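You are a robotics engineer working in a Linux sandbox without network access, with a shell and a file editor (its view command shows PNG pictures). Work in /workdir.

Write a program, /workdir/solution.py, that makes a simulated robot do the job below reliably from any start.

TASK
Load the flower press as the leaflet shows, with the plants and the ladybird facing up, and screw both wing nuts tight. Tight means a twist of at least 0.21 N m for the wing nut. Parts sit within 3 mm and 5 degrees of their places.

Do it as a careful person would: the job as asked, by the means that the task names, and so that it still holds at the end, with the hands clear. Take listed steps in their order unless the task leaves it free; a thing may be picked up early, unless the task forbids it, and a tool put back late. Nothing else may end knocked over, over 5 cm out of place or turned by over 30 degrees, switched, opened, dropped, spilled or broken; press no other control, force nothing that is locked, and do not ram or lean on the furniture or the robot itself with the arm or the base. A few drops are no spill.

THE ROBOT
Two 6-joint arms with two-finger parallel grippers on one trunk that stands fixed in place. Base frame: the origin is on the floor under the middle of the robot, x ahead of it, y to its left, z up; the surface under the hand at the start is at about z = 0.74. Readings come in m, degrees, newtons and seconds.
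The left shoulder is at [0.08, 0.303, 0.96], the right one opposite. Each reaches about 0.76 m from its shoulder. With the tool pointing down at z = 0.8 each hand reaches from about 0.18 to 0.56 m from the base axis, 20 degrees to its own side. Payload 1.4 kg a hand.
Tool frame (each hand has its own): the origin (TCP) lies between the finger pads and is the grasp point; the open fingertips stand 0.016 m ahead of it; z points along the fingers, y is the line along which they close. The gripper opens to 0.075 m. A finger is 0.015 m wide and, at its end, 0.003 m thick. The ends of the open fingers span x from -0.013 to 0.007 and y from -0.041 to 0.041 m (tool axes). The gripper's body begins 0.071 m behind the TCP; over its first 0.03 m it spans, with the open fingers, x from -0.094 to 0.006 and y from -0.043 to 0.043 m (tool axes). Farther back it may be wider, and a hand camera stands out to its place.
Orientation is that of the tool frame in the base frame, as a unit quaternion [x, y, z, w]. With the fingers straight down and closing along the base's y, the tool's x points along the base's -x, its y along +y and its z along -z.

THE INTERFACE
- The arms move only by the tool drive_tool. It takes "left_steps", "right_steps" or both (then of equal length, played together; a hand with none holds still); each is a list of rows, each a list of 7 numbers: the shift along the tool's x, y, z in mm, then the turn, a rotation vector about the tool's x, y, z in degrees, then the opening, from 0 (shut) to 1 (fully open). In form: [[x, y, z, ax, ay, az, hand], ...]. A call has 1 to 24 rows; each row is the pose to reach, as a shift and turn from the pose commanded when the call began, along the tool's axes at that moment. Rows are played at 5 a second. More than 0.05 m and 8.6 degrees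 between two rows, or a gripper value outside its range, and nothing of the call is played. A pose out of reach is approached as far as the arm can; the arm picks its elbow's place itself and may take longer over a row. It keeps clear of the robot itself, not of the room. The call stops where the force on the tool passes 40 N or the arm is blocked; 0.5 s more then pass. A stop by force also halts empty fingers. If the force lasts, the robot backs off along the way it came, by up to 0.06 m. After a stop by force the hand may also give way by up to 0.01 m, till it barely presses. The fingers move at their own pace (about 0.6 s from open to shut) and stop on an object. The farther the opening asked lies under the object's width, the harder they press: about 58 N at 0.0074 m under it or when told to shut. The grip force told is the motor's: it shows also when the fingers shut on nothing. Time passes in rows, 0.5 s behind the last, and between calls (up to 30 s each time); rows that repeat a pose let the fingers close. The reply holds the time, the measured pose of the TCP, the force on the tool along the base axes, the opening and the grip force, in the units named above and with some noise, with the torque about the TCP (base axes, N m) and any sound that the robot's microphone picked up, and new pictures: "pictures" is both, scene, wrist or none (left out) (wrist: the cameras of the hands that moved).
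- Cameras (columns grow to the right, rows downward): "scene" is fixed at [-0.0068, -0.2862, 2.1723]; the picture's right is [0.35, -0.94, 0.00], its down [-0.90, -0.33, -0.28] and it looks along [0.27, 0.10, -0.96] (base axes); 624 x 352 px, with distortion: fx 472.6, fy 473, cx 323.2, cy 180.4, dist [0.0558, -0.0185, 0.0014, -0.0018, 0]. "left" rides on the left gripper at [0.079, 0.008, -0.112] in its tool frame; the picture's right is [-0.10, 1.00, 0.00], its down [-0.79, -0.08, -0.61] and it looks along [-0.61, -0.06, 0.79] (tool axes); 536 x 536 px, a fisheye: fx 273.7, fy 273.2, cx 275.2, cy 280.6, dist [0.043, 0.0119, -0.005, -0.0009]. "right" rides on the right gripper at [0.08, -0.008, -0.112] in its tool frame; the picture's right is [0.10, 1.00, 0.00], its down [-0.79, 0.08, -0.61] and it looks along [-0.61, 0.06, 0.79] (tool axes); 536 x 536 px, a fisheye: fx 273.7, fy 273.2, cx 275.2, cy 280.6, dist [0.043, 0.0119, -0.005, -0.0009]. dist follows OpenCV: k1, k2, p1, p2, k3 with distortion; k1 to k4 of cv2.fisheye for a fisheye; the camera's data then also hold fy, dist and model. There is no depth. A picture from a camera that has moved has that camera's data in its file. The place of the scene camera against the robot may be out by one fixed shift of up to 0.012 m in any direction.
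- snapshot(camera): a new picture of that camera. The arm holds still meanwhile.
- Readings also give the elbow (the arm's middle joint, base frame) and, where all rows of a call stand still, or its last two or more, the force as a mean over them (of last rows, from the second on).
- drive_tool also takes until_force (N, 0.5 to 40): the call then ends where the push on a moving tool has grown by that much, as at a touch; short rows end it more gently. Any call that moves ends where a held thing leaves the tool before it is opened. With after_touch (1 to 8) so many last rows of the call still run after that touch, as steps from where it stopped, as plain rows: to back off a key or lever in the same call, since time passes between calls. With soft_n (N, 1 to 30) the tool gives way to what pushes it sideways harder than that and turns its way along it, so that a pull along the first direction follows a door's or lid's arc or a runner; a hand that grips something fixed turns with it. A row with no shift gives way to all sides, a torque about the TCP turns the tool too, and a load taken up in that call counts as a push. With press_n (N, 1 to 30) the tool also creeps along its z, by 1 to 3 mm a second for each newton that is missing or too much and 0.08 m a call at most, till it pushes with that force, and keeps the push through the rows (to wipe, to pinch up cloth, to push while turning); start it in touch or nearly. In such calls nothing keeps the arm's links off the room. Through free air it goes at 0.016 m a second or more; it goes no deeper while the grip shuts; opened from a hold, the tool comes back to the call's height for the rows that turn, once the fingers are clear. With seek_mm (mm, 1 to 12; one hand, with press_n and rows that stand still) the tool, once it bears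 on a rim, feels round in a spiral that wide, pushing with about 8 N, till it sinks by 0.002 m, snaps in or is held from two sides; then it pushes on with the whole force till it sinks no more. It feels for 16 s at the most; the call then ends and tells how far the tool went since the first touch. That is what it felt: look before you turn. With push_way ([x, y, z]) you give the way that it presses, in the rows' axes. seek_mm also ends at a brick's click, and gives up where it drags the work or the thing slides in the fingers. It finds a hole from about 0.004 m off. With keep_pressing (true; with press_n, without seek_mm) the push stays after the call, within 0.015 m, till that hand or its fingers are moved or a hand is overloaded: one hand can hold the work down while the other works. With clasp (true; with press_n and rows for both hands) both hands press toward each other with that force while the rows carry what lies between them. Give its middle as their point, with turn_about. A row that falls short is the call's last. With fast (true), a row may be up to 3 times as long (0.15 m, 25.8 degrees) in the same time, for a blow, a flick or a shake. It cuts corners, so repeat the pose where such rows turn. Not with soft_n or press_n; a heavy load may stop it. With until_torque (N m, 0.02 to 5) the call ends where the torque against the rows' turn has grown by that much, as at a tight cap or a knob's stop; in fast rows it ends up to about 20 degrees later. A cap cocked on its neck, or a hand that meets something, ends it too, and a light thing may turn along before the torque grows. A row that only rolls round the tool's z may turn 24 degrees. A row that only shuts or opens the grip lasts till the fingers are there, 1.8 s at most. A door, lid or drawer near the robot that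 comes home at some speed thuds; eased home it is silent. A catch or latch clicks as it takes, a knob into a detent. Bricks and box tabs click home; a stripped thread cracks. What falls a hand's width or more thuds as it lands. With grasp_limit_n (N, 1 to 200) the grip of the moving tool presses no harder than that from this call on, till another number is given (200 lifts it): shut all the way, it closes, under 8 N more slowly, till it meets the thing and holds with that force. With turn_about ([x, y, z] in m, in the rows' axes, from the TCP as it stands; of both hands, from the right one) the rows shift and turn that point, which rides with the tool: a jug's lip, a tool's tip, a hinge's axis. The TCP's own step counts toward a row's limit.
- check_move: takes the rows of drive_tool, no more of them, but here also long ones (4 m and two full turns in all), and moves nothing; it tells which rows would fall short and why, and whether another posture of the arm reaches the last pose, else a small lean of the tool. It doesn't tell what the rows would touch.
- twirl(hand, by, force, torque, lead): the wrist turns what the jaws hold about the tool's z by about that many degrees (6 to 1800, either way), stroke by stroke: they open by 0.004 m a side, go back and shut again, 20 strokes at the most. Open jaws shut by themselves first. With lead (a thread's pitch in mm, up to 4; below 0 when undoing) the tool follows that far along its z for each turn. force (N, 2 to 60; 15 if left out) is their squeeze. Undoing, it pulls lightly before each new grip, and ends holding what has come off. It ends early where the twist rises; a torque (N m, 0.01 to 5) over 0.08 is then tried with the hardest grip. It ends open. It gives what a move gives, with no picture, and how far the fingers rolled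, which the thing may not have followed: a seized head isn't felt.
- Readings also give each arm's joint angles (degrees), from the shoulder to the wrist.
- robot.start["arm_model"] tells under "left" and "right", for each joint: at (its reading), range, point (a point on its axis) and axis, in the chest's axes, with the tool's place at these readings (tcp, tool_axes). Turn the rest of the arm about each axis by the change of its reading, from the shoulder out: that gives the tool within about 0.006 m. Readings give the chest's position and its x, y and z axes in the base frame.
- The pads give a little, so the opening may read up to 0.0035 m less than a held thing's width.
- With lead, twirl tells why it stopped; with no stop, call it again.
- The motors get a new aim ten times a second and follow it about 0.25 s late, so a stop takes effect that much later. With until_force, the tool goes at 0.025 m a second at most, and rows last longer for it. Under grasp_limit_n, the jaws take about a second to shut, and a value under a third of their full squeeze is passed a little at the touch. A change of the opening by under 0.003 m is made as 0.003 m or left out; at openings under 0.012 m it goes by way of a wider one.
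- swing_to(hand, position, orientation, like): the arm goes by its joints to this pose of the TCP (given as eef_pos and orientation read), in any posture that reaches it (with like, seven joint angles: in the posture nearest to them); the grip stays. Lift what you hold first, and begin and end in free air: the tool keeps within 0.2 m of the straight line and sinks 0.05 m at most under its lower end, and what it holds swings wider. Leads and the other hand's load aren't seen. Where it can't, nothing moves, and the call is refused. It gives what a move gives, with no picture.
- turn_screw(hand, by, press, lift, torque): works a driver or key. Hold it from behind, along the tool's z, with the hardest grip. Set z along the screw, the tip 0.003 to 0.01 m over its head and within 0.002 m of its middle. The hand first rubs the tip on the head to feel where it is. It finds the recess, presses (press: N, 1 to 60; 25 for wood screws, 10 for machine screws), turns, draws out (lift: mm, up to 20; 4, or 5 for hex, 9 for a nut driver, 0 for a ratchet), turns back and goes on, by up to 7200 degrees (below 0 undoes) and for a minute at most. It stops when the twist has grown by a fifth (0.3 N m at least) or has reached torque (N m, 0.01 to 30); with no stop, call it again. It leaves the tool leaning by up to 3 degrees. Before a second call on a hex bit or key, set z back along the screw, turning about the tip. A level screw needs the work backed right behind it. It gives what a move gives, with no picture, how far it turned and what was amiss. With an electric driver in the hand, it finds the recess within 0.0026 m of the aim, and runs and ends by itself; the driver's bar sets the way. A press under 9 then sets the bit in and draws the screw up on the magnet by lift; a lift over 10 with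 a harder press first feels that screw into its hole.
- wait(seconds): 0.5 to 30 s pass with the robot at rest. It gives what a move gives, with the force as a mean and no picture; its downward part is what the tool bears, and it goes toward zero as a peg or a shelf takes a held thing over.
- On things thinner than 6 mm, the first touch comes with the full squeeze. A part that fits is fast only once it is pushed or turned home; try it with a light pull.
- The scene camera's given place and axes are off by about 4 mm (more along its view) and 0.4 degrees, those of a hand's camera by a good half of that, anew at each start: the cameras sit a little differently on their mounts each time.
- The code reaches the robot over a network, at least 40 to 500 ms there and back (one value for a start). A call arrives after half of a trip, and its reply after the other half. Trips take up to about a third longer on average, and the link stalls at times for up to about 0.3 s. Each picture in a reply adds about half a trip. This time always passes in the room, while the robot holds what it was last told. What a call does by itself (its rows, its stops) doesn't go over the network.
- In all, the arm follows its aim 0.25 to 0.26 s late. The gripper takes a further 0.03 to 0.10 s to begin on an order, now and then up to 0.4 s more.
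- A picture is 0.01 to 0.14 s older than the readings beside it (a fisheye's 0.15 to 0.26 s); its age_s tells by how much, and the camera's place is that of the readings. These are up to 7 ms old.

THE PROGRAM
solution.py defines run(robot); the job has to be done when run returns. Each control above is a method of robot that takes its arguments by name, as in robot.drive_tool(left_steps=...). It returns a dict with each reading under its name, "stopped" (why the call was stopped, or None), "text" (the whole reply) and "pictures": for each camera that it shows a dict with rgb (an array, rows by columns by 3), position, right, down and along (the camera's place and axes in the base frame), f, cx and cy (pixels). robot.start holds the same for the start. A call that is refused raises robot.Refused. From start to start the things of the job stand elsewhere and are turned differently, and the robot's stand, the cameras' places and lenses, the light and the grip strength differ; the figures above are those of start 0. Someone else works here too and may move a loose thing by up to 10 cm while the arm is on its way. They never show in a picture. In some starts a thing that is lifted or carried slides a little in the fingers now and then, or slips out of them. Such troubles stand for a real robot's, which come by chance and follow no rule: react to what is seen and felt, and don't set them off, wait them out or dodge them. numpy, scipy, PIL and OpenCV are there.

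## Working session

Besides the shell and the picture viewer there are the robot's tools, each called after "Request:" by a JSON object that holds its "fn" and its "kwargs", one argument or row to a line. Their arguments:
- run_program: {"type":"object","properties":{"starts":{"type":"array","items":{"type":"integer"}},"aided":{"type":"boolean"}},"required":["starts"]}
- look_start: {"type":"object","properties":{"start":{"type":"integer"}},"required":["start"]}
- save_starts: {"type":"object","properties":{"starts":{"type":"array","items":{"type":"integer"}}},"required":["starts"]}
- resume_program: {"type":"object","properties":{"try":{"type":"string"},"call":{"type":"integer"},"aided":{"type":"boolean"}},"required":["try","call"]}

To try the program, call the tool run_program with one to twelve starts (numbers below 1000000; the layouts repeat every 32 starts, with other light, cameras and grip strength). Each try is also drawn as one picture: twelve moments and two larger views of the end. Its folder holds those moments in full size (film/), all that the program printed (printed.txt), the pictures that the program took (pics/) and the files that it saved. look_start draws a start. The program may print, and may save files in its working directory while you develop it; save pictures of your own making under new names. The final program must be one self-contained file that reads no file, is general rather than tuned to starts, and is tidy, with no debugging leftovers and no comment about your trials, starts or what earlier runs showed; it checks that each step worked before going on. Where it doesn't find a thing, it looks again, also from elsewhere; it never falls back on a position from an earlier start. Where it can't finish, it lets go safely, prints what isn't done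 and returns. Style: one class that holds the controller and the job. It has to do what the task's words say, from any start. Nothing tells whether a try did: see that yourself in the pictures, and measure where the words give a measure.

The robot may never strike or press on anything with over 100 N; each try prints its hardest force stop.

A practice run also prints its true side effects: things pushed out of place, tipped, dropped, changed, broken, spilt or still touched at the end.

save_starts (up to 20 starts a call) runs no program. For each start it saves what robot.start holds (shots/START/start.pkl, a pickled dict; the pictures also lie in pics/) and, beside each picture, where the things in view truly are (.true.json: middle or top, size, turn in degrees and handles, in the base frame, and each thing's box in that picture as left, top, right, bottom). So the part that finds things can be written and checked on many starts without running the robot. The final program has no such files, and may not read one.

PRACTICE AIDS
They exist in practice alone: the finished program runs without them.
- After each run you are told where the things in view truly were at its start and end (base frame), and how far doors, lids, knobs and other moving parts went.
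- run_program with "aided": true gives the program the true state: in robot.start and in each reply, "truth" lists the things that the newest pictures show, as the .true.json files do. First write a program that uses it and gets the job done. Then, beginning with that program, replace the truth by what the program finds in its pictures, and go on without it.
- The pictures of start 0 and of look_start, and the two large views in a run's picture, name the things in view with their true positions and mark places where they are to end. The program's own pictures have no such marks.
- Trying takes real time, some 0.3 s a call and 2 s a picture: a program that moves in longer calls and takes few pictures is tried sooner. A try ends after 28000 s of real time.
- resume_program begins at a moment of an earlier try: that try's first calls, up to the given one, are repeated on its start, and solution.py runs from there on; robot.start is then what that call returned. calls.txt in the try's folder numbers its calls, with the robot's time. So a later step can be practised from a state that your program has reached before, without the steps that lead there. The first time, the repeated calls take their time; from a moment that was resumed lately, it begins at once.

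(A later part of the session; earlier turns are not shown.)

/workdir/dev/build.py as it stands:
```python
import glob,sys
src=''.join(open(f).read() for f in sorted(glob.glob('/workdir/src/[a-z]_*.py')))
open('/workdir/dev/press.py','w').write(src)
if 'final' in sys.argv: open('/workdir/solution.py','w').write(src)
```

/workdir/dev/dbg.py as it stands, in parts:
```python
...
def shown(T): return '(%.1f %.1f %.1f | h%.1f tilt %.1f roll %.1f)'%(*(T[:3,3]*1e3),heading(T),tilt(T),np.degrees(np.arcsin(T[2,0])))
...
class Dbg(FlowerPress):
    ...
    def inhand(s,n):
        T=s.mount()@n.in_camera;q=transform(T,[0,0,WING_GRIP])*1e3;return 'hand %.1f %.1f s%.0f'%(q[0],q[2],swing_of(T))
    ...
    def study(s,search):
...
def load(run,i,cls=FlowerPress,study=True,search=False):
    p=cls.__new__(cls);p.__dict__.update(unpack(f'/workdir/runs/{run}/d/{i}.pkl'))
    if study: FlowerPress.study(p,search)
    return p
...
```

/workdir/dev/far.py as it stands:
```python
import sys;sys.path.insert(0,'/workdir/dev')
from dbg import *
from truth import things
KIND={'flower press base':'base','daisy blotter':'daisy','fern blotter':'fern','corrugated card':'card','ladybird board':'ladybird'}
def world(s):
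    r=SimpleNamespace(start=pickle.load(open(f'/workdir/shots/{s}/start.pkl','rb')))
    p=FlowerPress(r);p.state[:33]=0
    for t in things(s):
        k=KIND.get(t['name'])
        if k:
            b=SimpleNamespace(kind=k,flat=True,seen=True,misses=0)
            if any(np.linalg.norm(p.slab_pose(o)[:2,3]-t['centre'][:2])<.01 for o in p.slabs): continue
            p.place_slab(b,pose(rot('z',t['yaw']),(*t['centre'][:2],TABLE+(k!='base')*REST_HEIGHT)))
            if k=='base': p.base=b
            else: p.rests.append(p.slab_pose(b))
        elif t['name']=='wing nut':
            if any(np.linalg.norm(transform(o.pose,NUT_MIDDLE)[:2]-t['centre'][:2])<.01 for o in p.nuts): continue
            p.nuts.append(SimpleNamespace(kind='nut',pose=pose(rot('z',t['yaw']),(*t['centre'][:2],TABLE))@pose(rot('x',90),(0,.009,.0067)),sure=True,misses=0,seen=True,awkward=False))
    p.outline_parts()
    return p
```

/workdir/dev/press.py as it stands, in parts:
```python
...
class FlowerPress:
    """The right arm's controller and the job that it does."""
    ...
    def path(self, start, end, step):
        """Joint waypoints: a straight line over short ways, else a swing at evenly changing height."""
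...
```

```bash
cd /workdir && python dev/build.py && cat solution.py && cat dev/far2.py dev/lg.sh && (time timeout 500 python dev/far2.py) 2>&1 | tail -40
```

```text
import sys;sys.path.insert(0,'/workdir/dev')
from dbg import *
def run(robot): whole(robot)
import sys;sys.path.insert(0,'/workdir/dev')
from far import *
from multiprocessing import Pool
def one(s):
    p=world(s);out=[];p.choose_way_round()
    for k in LEAFLET:
        b=min([b for b in p.slabs if b.kind==k],key=lambda b:p.slab_pose(b)[1,3]);T=p.slab_pose(b);pl=p.plan_sheet(b,T);t=''
        for i in range(4):
            if pl is not None and pl.strain<=7: break
            t+=' r%.2f %s'%(reach_of(T[:3,3]),'NONE' if pl is None else '%.0f'%pl.strain)
            push=p.plan_slide(b)
            if push is None: t+=' nopush';break
            d=(push.end-push.start)[:3,3];d*=1-.008/np.linalg.norm(d);T=shift(*d)@T;p.place_slab(b,T);pl=p.plan_sheet(b,T);t+=' >%.0f(o%.0f)'%(1e3*np.linalg.norm(d),1e3*push.opening)
        if t or pl.strain>4 or (pl.turned!=p.turned and k!='card'): out.append(k[:4]+t+(' FAIL' if pl is None else ' s%.0f%s'%(pl.strain,'T'*(pl.turned!=p.turned and k!='card'))))
        p.forget(b);p.stack.append(k)
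    for n in p.nuts:
        boxes=p.obstacles(n);sp=p.free_spots(boxes)
        for f in (0,180):
            T=n.pose@shift(z=.009)@pose(rot('y',f))@shift(z=-.009)
            pl=p.plan_righting(T,boxes,sp)
            out.append('n%d>%.0f'%(pl.grip.keywords['lean'],np.degrees(np.arcsin(pl.place[2,0]))) if pl else 'nT' if p.plan_transfer(T,boxes,sp) else 'nFAIL')
    out.append('m %.0f %.0f'%(p.stroke_margin(-1),p.stroke_margin(1)))
    return '%d %s'%(s,' | '.join(out))
if __name__=='__main__':
    for l in Pool(8).imap(one,[int(a) for a in sys.argv[1:]] or range(32)): print(l)
#!/bin/bash
# lg.sh RUN [from] [to]: condensed log
grep -v "^< turn_nut.*True\|resume_command\|^   twist\|^< fasten\|^< load_sheet\|^< height_over" /workdir/runs/$1/log.txt | awk '/^> run_down/{r=1} /^< run_down/{r=0} !(r&&/^PIC/&&!/:F/)' | sed 's/^PIC //' | cut -c1-${W:-150} | sed -n "${2:-1},${3:-400}p"
0 n-30>45 | nT | n30>-48 | n30>-48 | m 22 21
1 lady s4 | n30>-48 | n-30>45 | n-30>45 | n30>-48 | m 22 17
2 fern r0.60 NONE >55(o45) s1 | n-30>45 | n20>-48 | n-30>45 | nT | m 22 22
3 n25>-48 | n-30>45 | nT | n-30>45 | m 22 21
4 nT | n-30>45 | n30>-48 | n30>-48 | m 21 21
5 fern s3T | lady r0.58 NONE >55(o45) s1 | n30>-48 | n30>-48 | nT | n-30>45 | m 17 22
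6 fern s2T | n-30>45 | nT | n-30>45 | nT | m 21 22
7 fern r0.55 NONE >40(o45) s1 | n30>-48 | n30>-48 | n-30>45 | n25>-48 | m -99 22
8 fern r0.60 NONE >85(o45) s0 | lady r0.61 8 >70(o45) s2 | n20>-48 | n30>-48 | n-30>45 | n30>-48 | m 22 19
9 dais r0.55 NONE >25(o45) r0.53 NONE nopush FAIL | lady r0.64 NONE >60(o0) r0.58 NONE >55(o45) s1 | n-30>45 | n25>-48 | nT | n-30>45 | m 22 21
10 fern r0.57 NONE >40(o45) s0 | lady r0.61 NONE >70(o45) s1 | nT | n-30>45 | n-30>45 | n-30>45 | m 22 21
11 n30>-48 | n30>-48 | n30>-48 | n30>-48 | m 22 22
12 fern r0.57 NONE >25(o45) s1 | lady s7 | n30>-48 | n30>-48 | nT | n-30>45 | m 21 22
13 n-30>45 | nT | n-30>45 | nT | m 22 22
14 lady r0.62 NONE >100(o45) s0 | n-30>45 | nT | n-30>45 | n20>-48 | m 22 22
15 lady s7T | n30>-48 | n30>-48 | nT | n-30>45 | m 14 22
16 n-30>45 | nT | n20>-48 | n-30>45 | m 17 22
17 lady r0.63 NONE >60(o0) s4 | n30>-48 | n30>-48 | nT | n-30>45 | m 21 22
18 fern r0.59 NONE >70(o45) s1 | n30>-48 | n30>-48 | n-30>45 | n30>-48 | m -99 22
19 fern s5 | n30>-48 | n30>-48 | nT | n-35>45 | m 16 22
20 fern r0.62 NONE >85(o45) s0 | lady r0.60 8 >70(o45) s2 | n-30>39 | nT | n30>-48 | n20>-48 | m 22 20
21 n30>-48 | n-30>45 | n30>-48 | n30>-48 | m 16 22
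22 fern r0.59 NONE >55(o45) s0 | lady r0.57 NONE >40(o45) s0 | n20>-48 | n-30>45 | n25>-48 | n30>-48 | m 22 22
23 n40>-39 | n30>-48 | n30>-48 | n-30>45 | m 20 22
24 n30>-48 | n30>-48 | n-30>45 | n30>-48 | m 22 21
25 lady r0.62 NONE >85(o45) s1 | n30>-48 | n30>-48 | n25>-48 | n-30>45 | m 21 22
26 nT | n-30>45 | n30>-48 | nT | m 21 22
27 fern s3T | lady r0.59 8 >55(o45) s2 | n25>-48 | n-30>45 | n30>-48 | nT | m 22 -99
28 n20>-48 | n-30>45 | n-30>45 | nT | m 22 21
29 fern r0.57 NONE >40(o45) s0 | lady r0.62 NONE >70(o45) s1 | n20>-48 | n-30>45 | n-25>45 | n30>-48 | m 22 22
30 n30>-48 | n30>-48 | n30>-48 | n30>-48 | m 22 21
31 dais r0.61 NONE >30(o45) r0.58 NONE nopush FAIL | fern r0.61 NONE >85(o45) s2T | lady r0.70 NONE nopush FAIL | n30>-48 | n30>-48 | n-30>45 | nT | m -99 22

real	0m23.934s
user	0m44.548s
sys	0m0.102s
```

```bash
cd /workdir && ls runs | tail -15; ls runs/036s64/d | head -20; cat > dev/n13.py <<'E'
import sys,glob,time;sys.path.insert(0,'/workdir/dev')
from dbg import *
for run in sys.argv[1:]:
    ids=sorted(int(f.split('/')[-1][:-4]) for f in glob.glob(f'/workdir/runs/{run}/d/*.pkl'))
    c=0
    for i in ids:
        try: p=load(run,i,study=False)
        except Exception as e: continue
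        if len(p.stack)<5: continue
        for n in p.nuts: n.awkward=False
        if p.held is not None and p.held.kind=='nut': p.held.gripped=p.held.in_camera
        t=time.time();FlowerPress.study(p,True)
        print(run,i,'%.1fs'%(time.time()-t),'held',p.held is not None and (p.held.seen,round(p.held.fit.match,2),round(p.held.fit.score,2),Dbg.inhand(p,p.held)),[(shown(n.pose),n.seen,n.sure) for n in p.nuts])
        c+=1
        if c>14: break
E
python dev/n13.py 036s64 036s71
```

```text
034_start31
035_start31
035_start40
036_start64
036_start65
036_start66
036_start67
036_start68
036_start69
036_start70
036_start71
036_start72
036_start74
036_start75
036_start76ls: cannot access 'runs/036s64/d': No such file or directory
```

```bash
cd /workdir && python dev/n13.py 036_start64 036_start71; df -h /workdir | tail -1
```

```text
036_start64 29 0.3s held False [('(304.8 -547.4 746.7 | h-18.4 tilt 88.6 roll -5.8)', None, np.True_), ('(598.3 -134.0 746.9 | h-106.6 tilt 91.8 roll 5.6)', True, np.True_)]
036_start64 30 0.3s held False [('(304.8 -547.4 746.7 | h-18.4 tilt 88.6 roll -5.8)', None, np.True_), ('(596.9 -135.9 746.9 | h-116.4 tilt 90.8 roll 6.9)', None, np.True_)]
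036_start64 31 0.3s held False [('(304.8 -547.4 746.7 | h-18.4 tilt 88.6 roll -5.8)', None, np.True_), ('(599.1 -133.8 746.8 | h-111.1 tilt 90.8 roll 5.3)', True, np.True_)]
036_start64 32 0.1s held False [('(304.8 -547.4 746.7 | h-18.4 tilt 88.6 roll -5.8)', None, np.True_), ('(599.4 -133.3 746.7 | h-108.5 tilt 91.1 roll 3.9)', None, np.True_)]
036_start64 33 0.1s held False [('(304.8 -547.4 746.7 | h-18.4 tilt 88.6 roll -5.8)', None, np.True_), ('(596.8 -132.4 746.7 | h-88.5 tilt 89.4 roll -1.6)', True, np.True_)]
036_start64 34 0.1s held (np.True_, np.float64(0.77), np.float64(0.97), 'hand 0.0 14.2 s60') [('(304.8 -547.4 746.7 | h-18.4 tilt 88.6 roll -5.8)', None, np.True_)]
036_start64 35 0.4s held (np.True_, np.float64(0.84), np.float64(0.86), 'hand 0.1 14.5 s60') [('(304.8 -547.4 746.7 | h-18.4 tilt 88.6 roll -5.8)', None, np.True_)]
036_start64 36 0.5s held False [('(304.8 -547.4 746.7 | h-18.4 tilt 88.6 roll -5.8)', None, np.True_), ('(339.7 -162.7 740.1 | h169.0 tilt 0.5 roll 0.1)', True, np.True_)]
036_start64 38 0.2s held (np.True_, np.float64(0.77), np.float64(0.95), 'hand -6.5 7.2 s-14') [('(304.8 -547.4 746.7 | h-18.4 tilt 88.6 roll -5.8)', None, np.True_)]
036_start64 39 0.1s held (np.True_, np.float64(0.81), np.float64(0.98), 'hand -8.3 10.0 s-13') [('(304.8 -547.4 746.7 | h-18.4 tilt 88.6 roll -5.8)', None, np.True_)]
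036_start64 42 0.1s held (np.True_, np.float64(0.84), np.float64(0.95), 'hand -7.1 7.5 s-14') [('(304.8 -547.4 746.7 | h-18.4 tilt 88.6 roll -5.8)', None, np.True_)]
036_start64 43 0.1s held False [('(304.8 -547.4 746.7 | h-18.4 tilt 88.6 roll -5.8)', None, np.True_)]
036_start64 57 0.1s held False [('(305.7 -546.6 746.7 | h-14.5 tilt 90.2 roll -5.0)', True, True)]
036_start64 58 0.1s held (np.True_, np.float64(0.8), np.float64(0.97), 'hand -6.7 11.2 s-58') []
036_start64 59 0.1s held (np.True_, np.float64(0.83), np.float64(0.95), 'hand -6.3 10.1 s-58') []
036_start71 39 0.3s held False [('(372.3 -294.3 747.4 | h-152.0 tilt 88.8 roll -15.9)', None, True), ('(436.9 -386.7 746.8 | h-75.4 tilt 90.9 roll 2.2)', None, np.True_)]
036_start71 40 0.1s held False [('(372.3 -294.3 747.4 | h-152.0 tilt 88.8 roll -15.9)', None, True), ('(436.9 -386.7 746.8 | h-75.4 tilt 90.9 roll 2.2)', None, np.True_)]
036_start71 41 0.1s held False [('(372.3 -294.3 747.4 | h-152.0 tilt 88.8 roll -15.9)', None, True), ('(436.9 -386.7 746.8 | h-75.4 tilt 90.9 roll 2.2)', None, np.True_)]
036_start71 42 0.2s held False [('(372.3 -294.3 747.4 | h-152.0 tilt 88.8 roll -15.9)', None, True), ('(436.9 -386.7 746.8 | h-75.4 tilt 90.9 roll 2.2)', None, np.True_)]
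036_start71 43 0.2s held False [('(372.3 -294.3 747.4 | h-152.0 tilt 88.8 roll -15.9)', None, True), ('(436.9 -386.7 746.8 | h-75.4 tilt 90.9 roll 2.2)', None, np.True_)]
036_start71 44 0.1s held False [('(373.4 -293.5 746.9 | h-149.7 tilt 91.4 roll -1.7)', True, True), ('(436.9 -386.7 746.8 | h-75.4 tilt 90.9 roll 2.2)', False, np.True_)]
036_start71 47 0.2s held False [('(436.9 -386.7 746.8 | h-75.4 tilt 90.9 roll 2.2)', None, np.True_), ('(400.8 -182.7 740.1 | h-3.9 tilt 0.7 roll -0.2)', True, np.True_)]
036_start71 49 0.5s held (np.True_, np.float64(0.81), np.float64(1.0), 'hand -5.8 8.1 s-16') [('(436.9 -386.7 746.8 | h-75.4 tilt 90.9 roll 2.2)', None, np.True_)]
036_start71 50 0.1s held (np.True_, np.float64(0.84), np.float64(0.98), 'hand -5.9 8.0 s-16') [('(436.9 -386.7 746.8 | h-75.4 tilt 90.9 roll 2.2)', None, np.True_)]
036_start71 53 0.2s held (np.True_, np.float64(0.88), np.float64(0.83), 'hand -4.3 6.2 s-16') [('(436.9 -386.7 746.8 | h-75.4 tilt 90.9 roll 2.2)', None, np.True_)]
036_start71 54 0.2s held False [('(436.9 -386.7 746.8 | h-75.4 tilt 90.9 roll 2.2)', None, np.True_)]
036_start71 68 0.3s held False [('(436.9 -386.7 746.8 | h-75.4 tilt 90.9 roll 2.2)', None, np.True_)]
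036_start71 69 0.2s held False [('(436.9 -386.7 746.8 | h-75.4 tilt 90.9 roll 2.2)', None, np.True_)]
036_start71 70 0.2s held False [('(437.3 -386.1 746.7 | h-76.2 tilt 90.1 roll -1.6)', True, np.True_)]
036_start71 71 0.1s held False [('(437.8 -384.5 746.9 | h-76.6 tilt 91.4 roll 0.7)', True, True)]
/dev/vda        252G  3.9G   78G   5% /
```

Request:
{"fn": "run_program", "kwargs": {
  "starts": [77,78,79,80,81,82,83,84,85,86],
  "aided": true
}}

```text
start 77: the program ran to its end; ended at 1449 s after 541 calls; force stops 0; side effects: none; picture: runs/037_start77/film.png
truly, at the start (base frame, m): flower press base middle [0.417, -0.328, 0.762], turned -99.0 degrees; daisy blotter middle [0.455, -0.076, 0.753], turned -85.0 degrees; corrugated card middle [0.427, -0.532, 0.754], turned -100.0 degrees; fern blotter middle [0.516, -0.548, 0.753], turned -100.0 degrees; corrugated card middle [0.366, -0.084, 0.754], turned -85.0 degrees; ladybird board middle [0.545, -0.067, 0.756], turned -85.0 degrees; wing nut middle [0.587, -0.466, 0.747], turned -81.0 degrees; wing nut middle [0.345, -0.341, 0.747], turned -61.0 degrees; tail spike piece middle [0.382, 0.135, 0.768], turned 0.0 degrees; drying rest middle [0.455, -0.076, 0.746], turned -85.0 degrees; orange rib middle [0.428, 0.135, 0.793], turned 0.0 degrees; stubby screwdriver middle [0.283, 0.221, 0.792], turned 86.0 degrees; slotted stand middle [0.428, 0.135, 0.747], turned -90.0 degrees; short leg frame middle [0.474, 0.135, 0.786], turned 0.0 degrees; cross screw middle [0.283, 0.28, 0.752], turned 110.0 degrees; fittings stand middle [0.283, 0.329, 0.758], turned -90.0 degrees
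truly, at the end (base frame, m): flower press base middle [0.398, -0.334, 0.762], turned -95.0 degrees; daisy blotter middle [0.398, -0.333, 0.755], turned -95.0 degrees; corrugated card middle [0.398, -0.334, 0.759], turned -95.0 degrees; fern blotter middle [0.399, -0.334, 0.762], turned -95.0 degrees; corrugated card middle [0.398, -0.334, 0.766], turned -95.0 degrees; ladybird board middle [0.398, -0.333, 0.772], turned -95.0 degrees; wing nut middle [0.393, -0.402, 0.786], turned -27.0 degrees; wing nut middle [0.404, -0.267, 0.786], turned -79.0 degrees; name plate middle [0.283, 0.425, 0.762], turned -90.0 degrees; stubby screwdriver middle [0.283, 0.221, 0.792], turned 86.0 degrees; cross screw middle [0.283, 0.32, 0.752], turned 90.0 degrees; cross screw middle [0.283, 0.28, 0.752], turned 110.0 degrees; fittings stand middle [0.283, 0.329, 0.758], turned -90.0 degrees; dinosaur stand middle [0.414, 0.37, 0.748], turned -90.0 degrees; dinosaur backbone middle [0.543, 0.357, 0.792], turned -90.0 degrees; drying rest middle [0.471, -0.54, 0.746], turned -100.0 degrees
The press is loaded; its wing nuts bore 0.30 and 0.28 N m.
['daisy', 'card', 'fern', 'card', 'ladybird'] 541 99 1685 s

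start 78: the program ran to its end; ended at 1408 s after 643 calls; force stops 0; side effects: none; picture: runs/037_start78/film.png
truly, at the start (base frame, m): flower press base middle [0.47, -0.27, 0.762], turned -120.0 degrees; daisy blotter middle [0.524, -0.042, 0.753], turned -66.0 degrees; corrugated card middle [0.458, -0.466, 0.754], turned -110.0 degrees; fern blotter middle [0.542, -0.497, 0.753], turned -110.0 degrees; corrugated card middle [0.442, -0.079, 0.754], turned -66.0 degrees; ladybird board middle [0.606, -0.005, 0.756], turned -66.0 degrees; wing nut middle [0.397, -0.613, 0.747], turned -91.0 degrees; wing nut middle [0.356, -0.528, 0.747], turned -135.0 degrees; stubby screwdriver middle [0.333, 0.271, 0.792], turned 86.0 degrees; cross screw middle [0.333, 0.33, 0.752], turned 110.0 degrees; cross screw middle [0.333, 0.37, 0.752], turned 90.0 degrees; fittings stand middle [0.333, 0.379, 0.758], turned -90.0 degrees; name plate middle [0.333, 0.475, 0.762], turned -90.0 degrees; dinosaur stand middle [0.464, 0.42, 0.748], turned -90.0 degrees; tail spike piece middle [0.432, 0.185, 0.768], turned 0.0 degrees; orange rib middle [0.478, 0.185, 0.793], turned 0.0 degrees
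truly, at the end (base frame, m): flower press base middle [0.458, -0.27, 0.762], turned -112.0 degrees; daisy blotter middle [0.459, -0.27, 0.755], turned 69.0 degrees; corrugated card middle [0.459, -0.27, 0.759], turned 69.0 degrees; fern blotter middle [0.459, -0.27, 0.762], turned 68.0 degrees; corrugated card middle [0.459, -0.269, 0.766], turned 69.0 degrees; ladybird board middle [0.459, -0.269, 0.772], turned 69.0 degrees; wing nut middle [0.483, -0.207, 0.786], turned 69.0 degrees; wing nut middle [0.433, -0.333, 0.786], turned 116.0 degrees; stubby screwdriver middle [0.333, 0.271, 0.792], turned 86.0 degrees; cross screw middle [0.333, 0.33, 0.752], turned 110.0 degrees; cross screw middle [0.333, 0.37, 0.752], turned 90.0 degrees; fittings stand middle [0.333, 0.379, 0.758], turned -90.0 degrees; name plate middle [0.333, 0.475, 0.762], turned -90.0 degrees; dinosaur stand middle [0.464, 0.42, 0.748], turned -90.0 degrees; tail spike piece middle [0.432, 0.185, 0.768], turned 0.0 degrees; orange rib middle [0.478, 0.185, 0.793], turned 0.0 degrees
The press is loaded; its wing nuts bore 0.28 and 0.45 N m.
['daisy', 'card', 'fern', 'card', 'ladybird'] 643 105 1776 s

start 79: the program ran to its end; ended at 1366 s after 595 calls; force stops 0; side effects: none; picture: runs/037_start79/film.png
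truly, at the start (base frame, m): flower press base middle [0.502, -0.293, 0.762], turned -164.0 degrees; daisy blotter middle [0.46, -0.041, 0.753], turned -68.0 degrees; corrugated card middle [0.431, -0.494, 0.754], turned -87.0 degrees; fern blotter middle [0.521, -0.489, 0.753], turned -87.0 degrees; corrugated card middle [0.377, -0.076, 0.754], turned -68.0 degrees; ladybird board middle [0.543, -0.007, 0.756], turned -68.0 degrees; wing nut middle [0.332, -0.512, 0.747], turned 0.0 degrees; wing nut middle [0.617, -0.352, 0.747], turned 76.0 degrees; stubby screwdriver middle [0.283, 0.271, 0.792], turned 86.0 degrees; cross screw middle [0.283, 0.33, 0.752], turned 110.0 degrees; cross screw middle [0.283, 0.37, 0.752], turned 90.0 degrees; fittings stand middle [0.283, 0.379, 0.758], turned -90.0 degrees; name plate middle [0.283, 0.475, 0.762], turned -90.0 degrees; dinosaur stand middle [0.414, 0.42, 0.748], turned -90.0 degrees; orange rib middle [0.428, 0.185, 0.793], turned 0.0 degrees; tail spike piece middle [0.382, 0.185, 0.768], turned 0.0 degrees
truly, at the end (base frame, m): flower press base middle [0.506, -0.298, 0.762], turned -161.0 degrees; daisy blotter middle [0.506, -0.299, 0.755], turned 19.0 degrees; corrugated card middle [0.506, -0.297, 0.759], turned 19.0 degrees; fern blotter middle [0.506, -0.299, 0.762], turned 19.0 degrees; corrugated card middle [0.506, -0.298, 0.766], turned 19.0 degrees; ladybird board middle [0.506, -0.298, 0.772], turned 19.0 degrees; wing nut middle [0.57, -0.276, 0.786], turned 170.0 degrees; wing nut middle [0.442, -0.32, 0.786], turned 172.0 degrees; stubby screwdriver middle [0.283, 0.271, 0.792], turned 86.0 degrees; cross screw middle [0.283, 0.33, 0.752], turned 110.0 degrees; cross screw middle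 [0.283, 0.37, 0.752], turned 90.0 degrees; fittings stand middle [0.283, 0.379, 0.758], turned -90.0 degrees; name plate middle [0.283, 0.475, 0.762], turned -90.0 degrees; dinosaur stand middle [0.414, 0.42, 0.748], turned -90.0 degrees; orange rib middle [0.428, 0.185, 0.793], turned 0.0 degrees; tail spike piece middle [0.382, 0.185, 0.768], turned 0.0 degrees
The press is loaded; its wing nuts bore 0.32 and 0.30 N m.
['daisy', 'card', 'fern', 'card', 'ladybird'] 595 103 1506 s

start 80: the program ran to its end; ended at 629 s after 273 calls; force stops 0; side effects: none; picture: runs/037_start80/film.png
truly, at the start (base frame, m): flower press base middle [0.492, -0.293, 0.762], turned 177.0 degrees; daisy blotter middle [0.375, -0.056, 0.753], turned -89.0 degrees; corrugated card middle [0.383, -0.47, 0.754], turned -90.0 degrees; fern blotter middle [0.473, -0.47, 0.753], turned -90.0 degrees; corrugated card middle [0.285, -0.057, 0.754], turned -89.0 degrees; ladybird board middle [0.465, -0.054, 0.756], turned -89.0 degrees; wing nut middle [0.524, -0.182, 0.747], turned -126.0 degrees; wing nut middle [0.318, -0.344, 0.747], turned 99.0 degrees; stubby screwdriver middle [0.233, 0.271, 0.792], turned 86.0 degrees; cross screw middle [0.233, 0.33, 0.752], turned 110.0 degrees; cross screw middle [0.233, 0.37, 0.752], turned 90.0 degrees; fittings stand middle [0.233, 0.379, 0.758], turned -90.0 degrees; dinosaur stand middle [0.364, 0.42, 0.748], turned -90.0 degrees; orange rib middle [0.378, 0.185, 0.793], turned 0.0 degrees; name plate middle [0.233, 0.475, 0.762], turned -90.0 degrees; dinosaur backbone middle [0.493, 0.407, 0.792], turned -90.0 degrees
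truly, at the end (base frame, m): flower press base middle [0.396, -0.109, 0.767], turned -80.0 degrees; daisy blotter middle [0.391, -0.109, 0.767], turned -80.0 degrees; corrugated card middle [0.394, -0.108, 0.767], turned 100.0 degrees; fern blotter middle [0.4, -0.107, 0.767], turned -80.0 degrees; corrugated card middle [0.404, -0.106, 0.767], turned -80.0 degrees; ladybird board middle [0.411, -0.105, 0.767], turned -80.0 degrees; wing nut middle [0.436, -0.171, 0.767], turned 100.0 degrees; wing nut middle [0.318, -0.344, 0.747], turned 99.0 degrees; stubby screwdriver middle [0.233, 0.271, 0.792], turned 86.0 degrees; cross screw middle [0.233, 0.33, 0.752], turned 110.0 degrees; cross screw middle [0.233, 0.37, 0.752], turned 90.0 degrees; fittings stand middle [0.233, 0.379, 0.758], turned -90.0 degrees; dinosaur stand middle [0.364, 0.42, 0.748], turned -90.0 degrees; orange rib middle [0.378, 0.187, 0.793], turned -1.0 degrees; drying rest middle [0.421, -0.436, 0.746], turned -89.0 degrees; name plate middle [0.233, 0.475, 0.762], turned -90.0 degrees
Not done: the press can't be found. 5 of 5 sheets are loaded and 0 of 2 wing nuts are tight.
['daisy', 'card', 'fern', 'card', 'ladybird'] 273 72 855 s

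start 81: the program ran to its end; ended at 1216 s after 495 calls; force stops 0; side effects: none; picture: runs/037_start81/film.png
truly, at the start (base frame, m): flower press base middle [0.46, -0.185, 0.762], turned 12.0 degrees; daisy blotter middle [0.546, -0.027, 0.753], turned -93.0 degrees; corrugated card middle [0.395, -0.403, 0.754], turned -91.0 degrees; fern blotter middle [0.485, -0.404, 0.753], turned -91.0 degrees; corrugated card middle [0.456, -0.022, 0.754], turned -93.0 degrees; ladybird board middle [0.635, -0.031, 0.756], turned -93.0 degrees; wing nut middle [0.308, -0.215, 0.747], turned -176.0 degrees; wing nut middle [0.47, -0.263, 0.747], turned 130.0 degrees; stubby screwdriver middle [0.283, 0.271, 0.792], turned 86.0 degrees; cross screw middle [0.283, 0.37, 0.752], turned 90.0 degrees; cross screw middle [0.283, 0.33, 0.752], turned 110.0 degrees; fittings stand middle [0.283, 0.379, 0.758], turned -90.0 degrees; name plate middle [0.283, 0.475, 0.762], turned -90.0 degrees; dinosaur stand middle [0.414, 0.42, 0.748], turned -90.0 degrees; orange rib middle [0.428, 0.185, 0.793], turned 0.0 degrees; tail spike piece middle [0.382, 0.185, 0.768], turned 0.0 degrees
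truly, at the end (base frame, m): flower press base middle [0.449, -0.113, 0.771], turned -85.0 degrees; daisy blotter middle [0.449, -0.113, 0.764], turned 95.0 degrees; corrugated card middle [0.449, -0.114, 0.767], turned -85.0 degrees; fern blotter middle [0.448, -0.113, 0.77], turned 95.0 degrees; corrugated card middle [0.449, -0.115, 0.774], turned 95.0 degrees; ladybird board middle [0.448, -0.115, 0.78], turned 95.0 degrees; wing nut middle [0.308, -0.215, 0.747], turned -176.0 degrees; wing nut middle [0.418, -0.279, 0.749], turned 69.0 degrees; stubby screwdriver middle [0.283, 0.271, 0.792], turned 86.0 degrees; cross screw middle [0.283, 0.37, 0.752], turned 90.0 degrees; cross screw middle [0.283, 0.33, 0.752], turned 110.0 degrees; fittings stand middle [0.283, 0.379, 0.758], turned -90.0 degrees; name plate middle [0.283, 0.475, 0.762], turned -90.0 degrees; drying rest middle [0.44, -0.403, 0.746], turned -91.0 degrees; dinosaur stand middle [0.414, 0.42, 0.748], turned -90.0 degrees; orange rib middle [0.428, 0.185, 0.793], turned 0.0 degrees
Not done: the press can't be found. 5 of 5 sheets are loaded and 0 of 2 wing nuts are tight.
['daisy', 'card', 'fern', 'card', 'ladybird'] 495 122 1089 s

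start 82: the program ran to its end; ended at 570 s after 286 calls; force stops 0; side effects: none; picture: runs/037_start82/film.png
truly, at the start (base frame, m): flower press base middle [0.57, -0.292, 0.762], turned 178.0 degrees; daisy blotter middle [0.536, -0.126, 0.753], turned -111.0 degrees; corrugated card middle [0.488, -0.553, 0.754], turned -111.0 degrees; fern blotter middle [0.572, -0.585, 0.753], turned -111.0 degrees; corrugated card middle [0.452, -0.094, 0.754], turned -111.0 degrees; ladybird board middle [0.62, -0.158, 0.756], turned -111.0 degrees; wing nut middle [0.371, -0.281, 0.747], turned 10.0 degrees; wing nut middle [0.367, -0.408, 0.747], turned -96.0 degrees; stubby screwdriver middle [0.333, 0.221, 0.792], turned 86.0 degrees; tail spike piece middle [0.432, 0.135, 0.768], turned 0.0 degrees; orange rib middle [0.478, 0.135, 0.793], turned 0.0 degrees; slotted stand middle [0.478, 0.135, 0.747], turned -90.0 degrees; short leg frame middle [0.524, 0.135, 0.786], turned 0.0 degrees; drying rest middle [0.536, -0.126, 0.746], turned -111.0 degrees; cross screw middle [0.333, 0.28, 0.752], turned 110.0 degrees; fittings stand middle [0.333, 0.329, 0.758], turned -90.0 degrees
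truly, at the end (base frame, m): flower press base middle [0.569, -0.292, 0.762], turned 178.0 degrees; daisy blotter middle [0.57, -0.291, 0.755], turned 178.0 degrees; corrugated card middle [0.57, -0.292, 0.759], turned -2.0 degrees; fern blotter middle [0.57, -0.291, 0.762], turned 178.0 degrees; corrugated card middle [0.568, -0.295, 0.784], turned 178.0 degrees; ladybird board middle [0.62, -0.158, 0.756], turned -111.0 degrees; wing nut middle [0.371, -0.281, 0.747], turned 10.0 degrees; wing nut middle [0.367, -0.408, 0.747], turned -96.0 degrees; name plate middle [0.333, 0.425, 0.762], turned -90.0 degrees; cross screw middle [0.333, 0.32, 0.752], turned 90.0 degrees; stubby screwdriver middle [0.333, 0.221, 0.792], turned 86.0 degrees; cross screw middle [0.333, 0.28, 0.752], turned 110.0 degrees; fittings stand middle [0.333, 0.329, 0.758], turned -90.0 degrees; dinosaur stand middle [0.464, 0.37, 0.748], turned -90.0 degrees; dinosaur head middle [0.33, 0.571, 0.751], turned -78.0 degrees; blue rib middle [0.409, 0.605, 0.776], turned 0.0 degrees
Not done: the corrugated card doesn't go onto the bolts. 3 of 5 sheets are loaded and 0 of 2 wing nuts are tight.
['daisy', 'card', 'fern'] 286 40 530 s

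start 83: the program ran to its end; ended at 1827 s after 893 calls; force stops 0; side effects: none; picture: runs/037_start83/film.png
truly, at the start (base frame, m): flower press base middle [0.506, -0.229, 0.762], turned -128.0 degrees; daisy blotter middle [0.465, -0.041, 0.753], turned -93.0 degrees; corrugated card middle [0.449, -0.519, 0.754], turned -84.0 degrees; fern blotter middle [0.539, -0.509, 0.753], turned -84.0 degrees; corrugated card middle [0.375, -0.035, 0.754], turned -93.0 degrees; ladybird board middle [0.555, -0.046, 0.756], turned -93.0 degrees; wing nut middle [0.385, -0.223, 0.747], turned -17.0 degrees; wing nut middle [0.679, -0.311, 0.747], turned 112.0 degrees; stubby screwdriver middle [0.333, 0.271, 0.792], turned 86.0 degrees; cross screw middle [0.333, 0.33, 0.752], turned 110.0 degrees; cross screw middle [0.333, 0.37, 0.752], turned 90.0 degrees; fittings stand middle [0.333, 0.379, 0.758], turned -90.0 degrees; name plate middle [0.333, 0.475, 0.762], turned -90.0 degrees; dinosaur stand middle [0.464, 0.42, 0.748], turned -90.0 degrees; tail spike piece middle [0.432, 0.185, 0.768], turned 0.0 degrees; orange rib middle [0.478, 0.185, 0.793], turned 0.0 degrees
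truly, at the end (base frame, m): flower press base middle [0.505, -0.244, 0.762], turned -124.0 degrees; daisy blotter middle [0.506, -0.243, 0.755], turned -124.0 degrees; corrugated card middle [0.505, -0.243, 0.759], turned 56.0 degrees; fern blotter middle [0.505, -0.243, 0.762], turned -124.0 degrees; corrugated card middle [0.505, -0.243, 0.766], turned -124.0 degrees; ladybird board middle [0.505, -0.243, 0.772], turned -124.0 degrees; wing nut middle [0.467, -0.3, 0.786], turned 55.0 degrees; wing nut middle [0.543, -0.188, 0.786], turned 102.0 degrees; stubby screwdriver middle [0.333, 0.271, 0.792], turned 86.0 degrees; cross screw middle [0.333, 0.33, 0.752], turned 110.0 degrees; cross screw middle [0.333, 0.37, 0.752], turned 90.0 degrees; fittings stand middle [0.333, 0.379, 0.758], turned -90.0 degrees; name plate middle [0.333, 0.475, 0.762], turned -90.0 degrees; dinosaur stand middle [0.464, 0.42, 0.748], turned -90.0 degrees; tail spike piece middle [0.432, 0.185, 0.768], turned 0.0 degrees; orange rib middle [0.478, 0.185, 0.793], turned 0.0 degrees
The press is loaded; its wing nuts bore 0.31 and 0.37 N m.
['daisy', 'card', 'fern', 'card', 'ladybird'] 893 153 2177 s

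start 84: the program ran to its end; ended at 1489 s after 610 calls; force stops 0; side effects: none; picture: runs/037_start84/film.png
truly, at the start (base frame, m): flower press base middle [0.503, -0.276, 0.762], turned -45.0 degrees; daisy blotter middle [0.527, -0.075, 0.753], turned -94.0 degrees; corrugated card middle [0.561, -0.475, 0.754], turned -93.0 degrees; fern blotter middle [0.651, -0.479, 0.753], turned -93.0 degrees; corrugated card middle [0.437, -0.068, 0.754], turned -94.0 degrees; ladybird board middle [0.616, -0.082, 0.756], turned -94.0 degrees; wing nut middle [0.636, -0.202, 0.747], turned -52.0 degrees; wing nut middle [0.487, -0.439, 0.747], turned -6.0 degrees; stubby screwdriver middle [0.383, 0.271, 0.792], turned 86.0 degrees; cross screw middle [0.383, 0.37, 0.752], turned 90.0 degrees; cross screw middle [0.383, 0.33, 0.752], turned 110.0 degrees; fittings stand middle [0.383, 0.379, 0.758], turned -90.0 degrees; name plate middle [0.383, 0.475, 0.762], turned -90.0 degrees; dinosaur stand middle [0.514, 0.42, 0.748], turned -90.0 degrees; tail spike piece middle [0.482, 0.185, 0.768], turned 0.0 degrees; orange rib middle [0.528, 0.185, 0.793], turned 0.0 degrees
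truly, at the end (base frame, m): flower press base middle [0.5, -0.262, 0.762], turned -55.0 degrees; daisy blotter middle [0.5, -0.263, 0.755], turned 125.0 degrees; corrugated card middle [0.5, -0.263, 0.759], turned 125.0 degrees; fern blotter middle [0.5, -0.263, 0.762], turned 125.0 degrees; corrugated card middle [0.5, -0.263, 0.766], turned 125.0 degrees; ladybird board middle [0.499, -0.263, 0.772], turned 125.0 degrees; wing nut middle [0.46, -0.207, 0.786], turned 153.0 degrees; wing nut middle [0.539, -0.318, 0.786], turned -88.0 degrees; stubby screwdriver middle [0.383, 0.271, 0.792], turned 86.0 degrees; cross screw middle [0.383, 0.37, 0.752], turned 90.0 degrees; cross screw middle [0.383, 0.33, 0.752], turned 110.0 degrees; fittings stand middle [0.383, 0.379, 0.758], turned -90.0 degrees; name plate middle [0.383, 0.475, 0.762], turned -90.0 degrees; dinosaur stand middle [0.514, 0.42, 0.748], turned -90.0 degrees; tail spike piece middle [0.482, 0.185, 0.768], turned 0.0 degrees; orange rib middle [0.528, 0.185, 0.793], turned 0.0 degrees
The press is loaded; its wing nuts bore 0.33 and 0.27 N m.
['daisy', 'card', 'fern', 'card', 'ladybird'] 610 107 1752 s

start 85: the program ran to its end; ended at 1427 s after 613 calls; force stops 0; side effects: none; picture: runs/037_start85/film.png
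truly, at the start (base frame, m): flower press base middle [0.495, -0.266, 0.762], turned -172.0 degrees; daisy blotter middle [0.465, -0.059, 0.753], turned -90.0 degrees; corrugated card middle [0.46, -0.492, 0.754], turned -109.0 degrees; fern blotter middle [0.545, -0.522, 0.753], turned -109.0 degrees; corrugated card middle [0.375, -0.059, 0.754], turned -90.0 degrees; ladybird board middle [0.555, -0.059, 0.756], turned -90.0 degrees; wing nut middle [0.323, -0.472, 0.747], turned 40.0 degrees; wing nut middle [0.349, -0.387, 0.747], turned 25.0 degrees; stubby screwdriver middle [0.283, 0.271, 0.792], turned 86.0 degrees; cross screw middle [0.283, 0.33, 0.752], turned 110.0 degrees; cross screw middle [0.283, 0.37, 0.752], turned 90.0 degrees; fittings stand middle [0.283, 0.379, 0.758], turned -90.0 degrees; name plate middle [0.283, 0.475, 0.762], turned -90.0 degrees; dinosaur stand middle [0.414, 0.42, 0.748], turned -90.0 degrees; orange rib middle [0.428, 0.185, 0.793], turned 0.0 degrees; tail spike piece middle [0.382, 0.185, 0.768], turned 0.0 degrees
truly, at the end (base frame, m): flower press base middle [0.463, -0.212, 0.762], turned 151.0 degrees; daisy blotter middle [0.462, -0.211, 0.755], turned 151.0 degrees; corrugated card middle [0.463, -0.212, 0.759], turned -30.0 degrees; fern blotter middle [0.463, -0.213, 0.762], turned 150.0 degrees; corrugated card middle [0.464, -0.211, 0.766], turned 151.0 degrees; ladybird board middle [0.463, -0.212, 0.772], turned 151.0 degrees; wing nut middle [0.523, -0.245, 0.786], turned 130.0 degrees; wing nut middle [0.404, -0.179, 0.791], turned -147.0 degrees; stubby screwdriver middle [0.283, 0.271, 0.792], turned 86.0 degrees; cross screw middle [0.283, 0.33, 0.752], turned 110.0 degrees; cross screw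 middle [0.283, 0.37, 0.752], turned 90.0 degrees; fittings stand middle [0.283, 0.379, 0.758], turned -90.0 degrees; name plate middle [0.283, 0.475, 0.762], turned -90.0 degrees; dinosaur stand middle [0.414, 0.42, 0.748], turned -90.0 degrees; orange rib middle [0.428, 0.185, 0.793], turned 0.0 degrees; tail spike piece middle [0.382, 0.185, 0.768], turned 0.0 degrees
Not done: the press can't be found. 5 of 5 sheets are loaded and 1 of 2 wing nuts are tight.
['daisy', 'card', 'fern', 'card', 'ladybird'] 613 137 1744 s

start 86: the program ran to its end; ended at 2029 s after 740 calls; force stops 0; side effects: none; picture: runs/037_start86/film.png
truly, at the start (base frame, m): flower press base middle [0.414, -0.404, 0.762], turned 78.0 degrees; daisy blotter middle [0.518, -0.17, 0.753], turned -81.0 degrees; corrugated card middle [0.513, -0.52, 0.754], turned -96.0 degrees; fern blotter middle [0.603, -0.53, 0.753], turned -96.0 degrees; corrugated card middle [0.429, -0.184, 0.754], turned -81.0 degrees; ladybird board middle [0.607, -0.156, 0.756], turned -81.0 degrees; wing nut middle [0.411, -0.049, 0.747], turned 75.0 degrees; wing nut middle [0.507, -0.364, 0.747], turned 12.0 degrees; stubby screwdriver middle [0.333, 0.221, 0.792], turned 86.0 degrees; cross screw middle [0.333, 0.32, 0.752], turned 90.0 degrees; name plate middle [0.333, 0.425, 0.762], turned -90.0 degrees; cross screw middle [0.333, 0.28, 0.752], turned 110.0 degrees; fittings stand middle [0.333, 0.329, 0.758], turned -90.0 degrees; dinosaur stand middle [0.464, 0.37, 0.748], turned -90.0 degrees; dinosaur head middle [0.331, 0.571, 0.751], turned -78.0 degrees; tail spike piece middle [0.432, 0.135, 0.768], turned 0.0 degrees
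truly, at the end (base frame, m): flower press base middle [0.413, -0.404, 0.762], turned 78.0 degrees; daisy blotter middle [0.413, -0.403, 0.755], turned -102.0 degrees; corrugated card middle [0.412, -0.403, 0.759], turned -102.0 degrees; fern blotter middle [0.412, -0.402, 0.762], turned -102.0 degrees; corrugated card middle [0.412, -0.403, 0.766], turned -102.0 degrees; ladybird board middle [0.412, -0.402, 0.772], turned -102.0 degrees; wing nut middle [0.413, -0.05, 0.746], turned 68.0 degrees; wing nut middle [0.423, -0.065, 0.749], turned -144.0 degrees; stubby screwdriver middle [0.333, 0.221, 0.792], turned 86.0 degrees; cross screw middle [0.333, 0.32, 0.752], turned 90.0 degrees; name plate middle [0.333, 0.425, 0.762], turned -90.0 degrees; cross screw middle [0.333, 0.28, 0.752], turned 110.0 degrees; fittings stand middle [0.333, 0.329, 0.758], turned -90.0 degrees; dinosaur stand middle [0.464, 0.37, 0.748], turned -90.0 degrees; dinosaur head middle [0.331, 0.571, 0.751], turned -78.0 degrees; tail spike piece middle [0.432, 0.135, 0.768], turned 0.0 degrees
Not done: a wing nut couldn't be stood up. 5 of 5 sheets are loaded and 0 of 2 wing nuts are tight.
['daisy', 'card', 'fern', 'card', 'ladybird'] 740 280 1256 s
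```

```bash
cd /workdir; for s in 77 78 79 83 84; do echo == $s; grep -E "NB|GAUGE|has_caught|seat_nut|start_nut" runs/037_start$s/log.txt | sed 's/TRUE dxy/T/; s/ base.*//' | cut -c1-140; done
```

```text
== 77
> start_nut 183 nut -1
   GAUGE 42 hand -4.8 9.5 s-15 -> hand -5.5 10.8 s-15
   NB 44 cam -1.5 side -0.4 z -2.2 hand -5.6 11.5 s-20 Fz 3 T [-0.64  0.84] foot -2 top 17 yaw -170.0 tilt 4
   NB 46 cam -2.3 side -0.3 z -1.6 hand -5.5 11.5 s-17 Fz 3 T [-0.64 -0.16] foot -2 top 17 yaw -171.0 tilt 4
   NB 48 cam 1.7 side -0.2 z -0.7 hand -5.6 11.6 s-17 Fz 7 T [ 0.36 -4.16] foot -1 top 18 yaw -171.0 tilt 1
   NB 50 cam 0.8 side -0.3 z -0.8 hand -5.6 11.7 s-17 Fz 6 T [ 0.36 -3.16] foot -1 top 18 yaw -171.0 tilt 1
< seat_nut 220 True
   NB 51 cam 2.4 side 1.1 z -1.6 hand -5.7 11.7 s-18 Fz -1 T [-1.64  2.84] foot -1 top 18 yaw 12.0 tilt 1
   NB 52 cam 3.5 side 1.7 z 7.5 hand -5.6 11.7 s-17 Fz -2 T [-1.64  2.84] foot 8 top 27 yaw 12.0 tilt 1
< has_caught 226 False
   GAUGE 54 hand -5.6 11.7 s-16 -> hand -5.9 12.2 s-17
   NB 56 cam 0.1 side 0.2 z -1.3 hand -5.9 12.3 s-17 Fz 4 T [ 1.36 -2.16] foot -1 top 18 yaw -170.0 tilt 1
< seat_nut 239 True
   NB 57 cam -2.2 side 0.5 z -4.0 hand -5.7 13.0 s-20 Fz -0 T [ 0.36 -0.16] foot -2 top 16 yaw 12.0 tilt 0
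   NB 58 cam -2.6 side -0.0 z -4.0 hand -5.8 13.2 s-22 Fz -4 T [ 1.36 -1.16] foot 6 top 25 yaw 12.0 tilt 4
< has_caught 247 True
< start_nut 247 True
> start_nut 422 nut 1
   GAUGE 80 hand -5.3 10.7 s-17 -> hand -5.7 11.5 s-17
   NB 82 cam -0.1 side 0.9 z -3.3 hand -5.5 12.1 s-19 Fz 3 T [-0.71  0.49] foot -2 top 16 yaw -10.0 tilt 1
< seat_nut 435 True
   NB 83 cam -0.8 side -1.2 z -3.1 hand -5.4 12.1 s-18 Fz -1 T [-0.71  0.49] foot -3 top 15 yaw 171.0 tilt 0
   NB 84 cam -1.0 side -1.1 z -3.0 hand -5.1 12.0 s-14 Fz -4 T [ 0.29  2.49] foot 8 top 27 yaw 171.0 tilt 4
< has_caught 443 True
< start_nut 443 True
== 78
> start_nut 285 nut 1
   GAUGE 56 hand -6.0 8.6 s-16 -> hand -5.7 8.3 s-16
   NB 58 cam 0.3 side 0.0 z -1.2 hand -5.6 8.7 s-17 Fz 4 T [-0.19  0.12] foot -2 top 16 yaw 178.0 tilt 1
< seat_nut 301 True
   NB 59 cam -0.1 side -0.0 z -3.4 hand -5.3 8.8 s-15 Fz -2 T [-0.19  0.12] foot -3 top 15 yaw -1.0 tilt 0
   NB 60 cam 0.0 side 0.2 z -3.2 hand -5.2 8.6 s-12 Fz -5 T [ 0.81  1.12] foot 5 top 24 yaw -1.0 tilt 3
< has_caught 309 True
< start_nut 309 True
> start_nut 463 nut -1
   GAUGE 82 hand -5.2 7.0 s-15 -> hand -4.8 6.8 s-15
   NB 84 cam 0.4 side -0.9 z -2.5 hand -4.8 6.7 s-15 Fz 3 T [ 0.34 -0.12] foot -2 top 16 yaw -163.0 tilt 0
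< seat_nut 476 True
   NB 85 cam 2.0 side 0.9 z -0.9 hand -4.8 6.6 s-15 Fz -1 T [ 0.34 -0.12] foot -3 top 16 yaw 19.0 tilt 1
   NB 86 cam -0.6 side 1.6 z -3.3 hand -4.8 6.9 s-18 Fz -4 T [ 1.34 -2.12] foot 5 top 24 yaw 19.0 tilt 4
< has_caught 485 True
< start_nut 485 True
== 79
> start_nut 254 nut 1
   GAUGE 46 hand -5.7 7.9 s-16 -> hand -5.6 7.8 s-15
   NB 48 cam 1.1 side 0.1 z -2.1 hand -5.6 7.9 s-16 Fz 1 T [-0.97 -0.12] foot -2 top 16 yaw -178.0 tilt 1
   NB 50 cam 0.9 side 0.6 z -2.0 hand -5.6 7.8 s-16 Fz 1 T [-0.33  0.01] foot -2 top 16 yaw -177.0 tilt 0
< seat_nut 278 True
   NB 51 cam -0.9 side -0.5 z -2.7 hand -5.5 7.8 s-15 Fz -2 T [-0.02 -0.55] foot -3 top 15 yaw 3.0 tilt 0
   NB 52 cam -0.7 side -0.3 z -2.6 hand -5.5 7.8 s-16 Fz -6 T [ 0.98  0.45] foot 6 top 25 yaw 3.0 tilt 1
< has_caught 287 True
< start_nut 287 True
> start_nut 470 nut -1
   GAUGE 84 hand -4.7 8.0 s-16 -> hand -5.0 8.5 s-16
   NB 86 cam -0.0 side 0.7 z -2.9 hand -5.0 8.4 s-17 Fz 0 T [-0.03  0.12] foot -2 top 16 yaw -174.0 tilt 0
< seat_nut 484 True
   NB 87 cam -0.2 side -0.3 z -2.8 hand -4.9 8.7 s-18 Fz 0 T [-0.03  0.12] foot -3 top 15 yaw 7.0 tilt 0
   NB 88 cam -0.2 side -0.1 z -3.1 hand -5.0 8.8 s-19 Fz -3 T [-0.03  0.12] foot 6 top 25 yaw 7.0 tilt 1
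< has_caught 493 True
< start_nut 493 True
== 83
> start_nut 303 nut -1
   GAUGE 53 hand -4.7 8.2 s-17 -> hand -4.7 8.2 s-17
< seat_nut 311 False
   GAUGE 56 hand -4.7 8.1 s-17 -> hand -4.7 8.1 s-17
< seat_nut 319 False
   GAUGE 59 hand -4.7 8.1 s-17 -> hand -4.7 8.1 s-17
< seat_nut 327 False
   GAUGE 62 hand -4.7 8.1 s-17 -> hand -4.7 8.1 s-17
< seat_nut 335 False
   GAUGE 65 hand -4.7 8.0 s-17 -> hand -4.7 8.0 s-17
< seat_nut 343 False
   GAUGE 68 hand -4.7 8.0 s-17 -> hand -4.7 8.0 s-17
< seat_nut 351 False
   GAUGE 71 hand -4.7 7.9 s-17 -> hand -4.7 7.9 s-17
< seat_nut 359 False
   GAUGE 74 hand -4.7 7.9 s-17 -> hand -4.7 7.9 s-17
< seat_nut 367 False
< start_nut 367 False
> start_nut 386 nut -1
   GAUGE 81 hand -5.4 7.7 s-15 -> hand -6.2 8.4 s-15
   NB 83 cam -1.7 side -0.5 z -1.8 hand -6.2 8.1 s-13 Fz 1 T [ 0.08 -1.31] foot -2 top 17 yaw -162.0 tilt 4
   NB 85 cam 0.4 side 1.6 z -0.8 hand -6.2 8.1 s-13 Fz 3 T [ 2.08 -2.31] foot -1 top 18 yaw -162.0 tilt 2
   NB 87 cam -0.8 side -0.2 z -2.3 hand -6.2 8.4 s-14 Fz 3 T [ 0.08 -0.31] foot -2 top 16 yaw -162.0 tilt 1
< seat_nut 422 True
   NB 88 cam 1.1 side 1.0 z -2.5 hand -6.2 8.4 s-14 Fz -2 T [ 0.08 -0.31] foot -3 top 16 yaw 20.0 tilt 1
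   NB 89 cam 1.7 side 1.1 z -1.9 hand -6.4 8.5 s-18 Fz -4 T [ 0.08 -2.31] foot 5 top 25 yaw 19.0 tilt 3
< has_caught 429 True
< start_nut 429 True
> start_nut 712 nut 1
   GAUGE 131 hand -4.4 6.6 s-17 -> hand -5.1 7.6 s-17
   NB 133 cam -0.2 side -0.3 z -3.0 hand -5.2 7.7 s-19 Fz 5 T [ 0.86 -0.42] foot -2 top 16 yaw -174.0 tilt 0
< seat_nut 725 True
   NB 134 cam -1.3 side 0.6 z -3.7 hand -5.1 7.7 s-17 Fz -0 T [-0.21 -0.15] foot -3 top 16 yaw 7.0 tilt 0
   NB 135 cam -1.3 side 0.8 z -3.6 hand -4.9 7.7 s-15 Fz -5 T [ 0.79  1.85] foot 5 top 24 yaw 7.0 tilt 3
< has_caught 734 True
< start_nut 734 True
== 84
> start_nut 212 nut -1
   GAUGE 39 hand -6.3 7.0 s-17 -> hand -7.0 8.4 s-17
   NB 41 cam -0.1 side -0.6 z -3.0 hand -7.0 8.6 s-20 Fz 1 T [ 0.53  1.50] foot -2 top 17 yaw -162.0 tilt 2
< seat_nut 227 True
   NB 42 cam -0.2 side 1.2 z -1.9 hand -6.8 8.5 s-17 Fz -2 T [ 0.53  0.50] foot -3 top 16 yaw 19.0 tilt 1
   NB 43 cam 0.2 side 1.0 z -0.7 hand -6.8 8.8 s-19 Fz -5 T [ 0.53 -1.50] foot 8 top 27 yaw 19.0 tilt 4
< has_caught 236 True
< start_nut 236 True
> start_nut 369 nut 1
   GAUGE 65 hand -5.7 9.4 s-18 -> hand -6.7 10.8 s-18
   NB 67 cam 1.6 side 1.5 z -0.5 hand -6.7 10.9 s-20 Fz 3 T [-0.30 -0.00] foot -8 top 11 yaw 173.0 tilt 1
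   NB 69 cam 1.8 side 1.6 z -0.4 hand -6.7 11.0 s-21 Fz 2 T [ 0.70 -0.00] foot -8 top 10 yaw 173.0 tilt 0
   NB 71 cam -2.1 side 0.5 z -3.2 hand -6.7 11.1 s-21 Fz 4 T [ 0.01  0.03] foot -8 top 10 yaw 172.0 tilt 0
   NB 73 cam -6.7 side -1.1 z -6.5 hand -6.7 11.2 s-21 Fz 3 T [-0.42  0.14] foot -8 top 10 yaw 170.0 tilt 0
   NB 75 cam -6.1 side -1.0 z -6.0 hand -6.6 11.3 s-21 Fz -1 T [-0.42  0.14] foot -8 top 10 yaw 170.0 tilt 0
< seat_nut 428 False
   GAUGE 81 hand -6.6 11.7 s-25 -> hand -4.2 8.1 s-23
   NB 83 cam -2.9 side 1.7 z 0.1 hand -4.5 8.2 s-26 Fz 7 T [-0.02  0.71] foot -8 top 10 yaw 86.0 tilt 0
   NB 85 cam 0.6 side 0.3 z 1.0 hand -4.5 8.2 s-26 Fz 6 T [-0.02  0.71] foot -8 top 10 yaw 86.0 tilt 0
< seat_nut 464 True
   NB 86 cam 0.8 side -0.7 z -2.0 hand -3.6 9.4 s-26 Fz -1 T [-0.04 -0.03] foot -8 top 10 yaw 84.0 tilt 0
   NB 87 cam 1.0 side -0.7 z -1.9 hand -3.5 9.3 s-24 Fz -5 T [-0.04  0.97] foot -8 top 12 yaw 84.0 tilt 4
< has_caught 472 True
< start_nut 472 True
```

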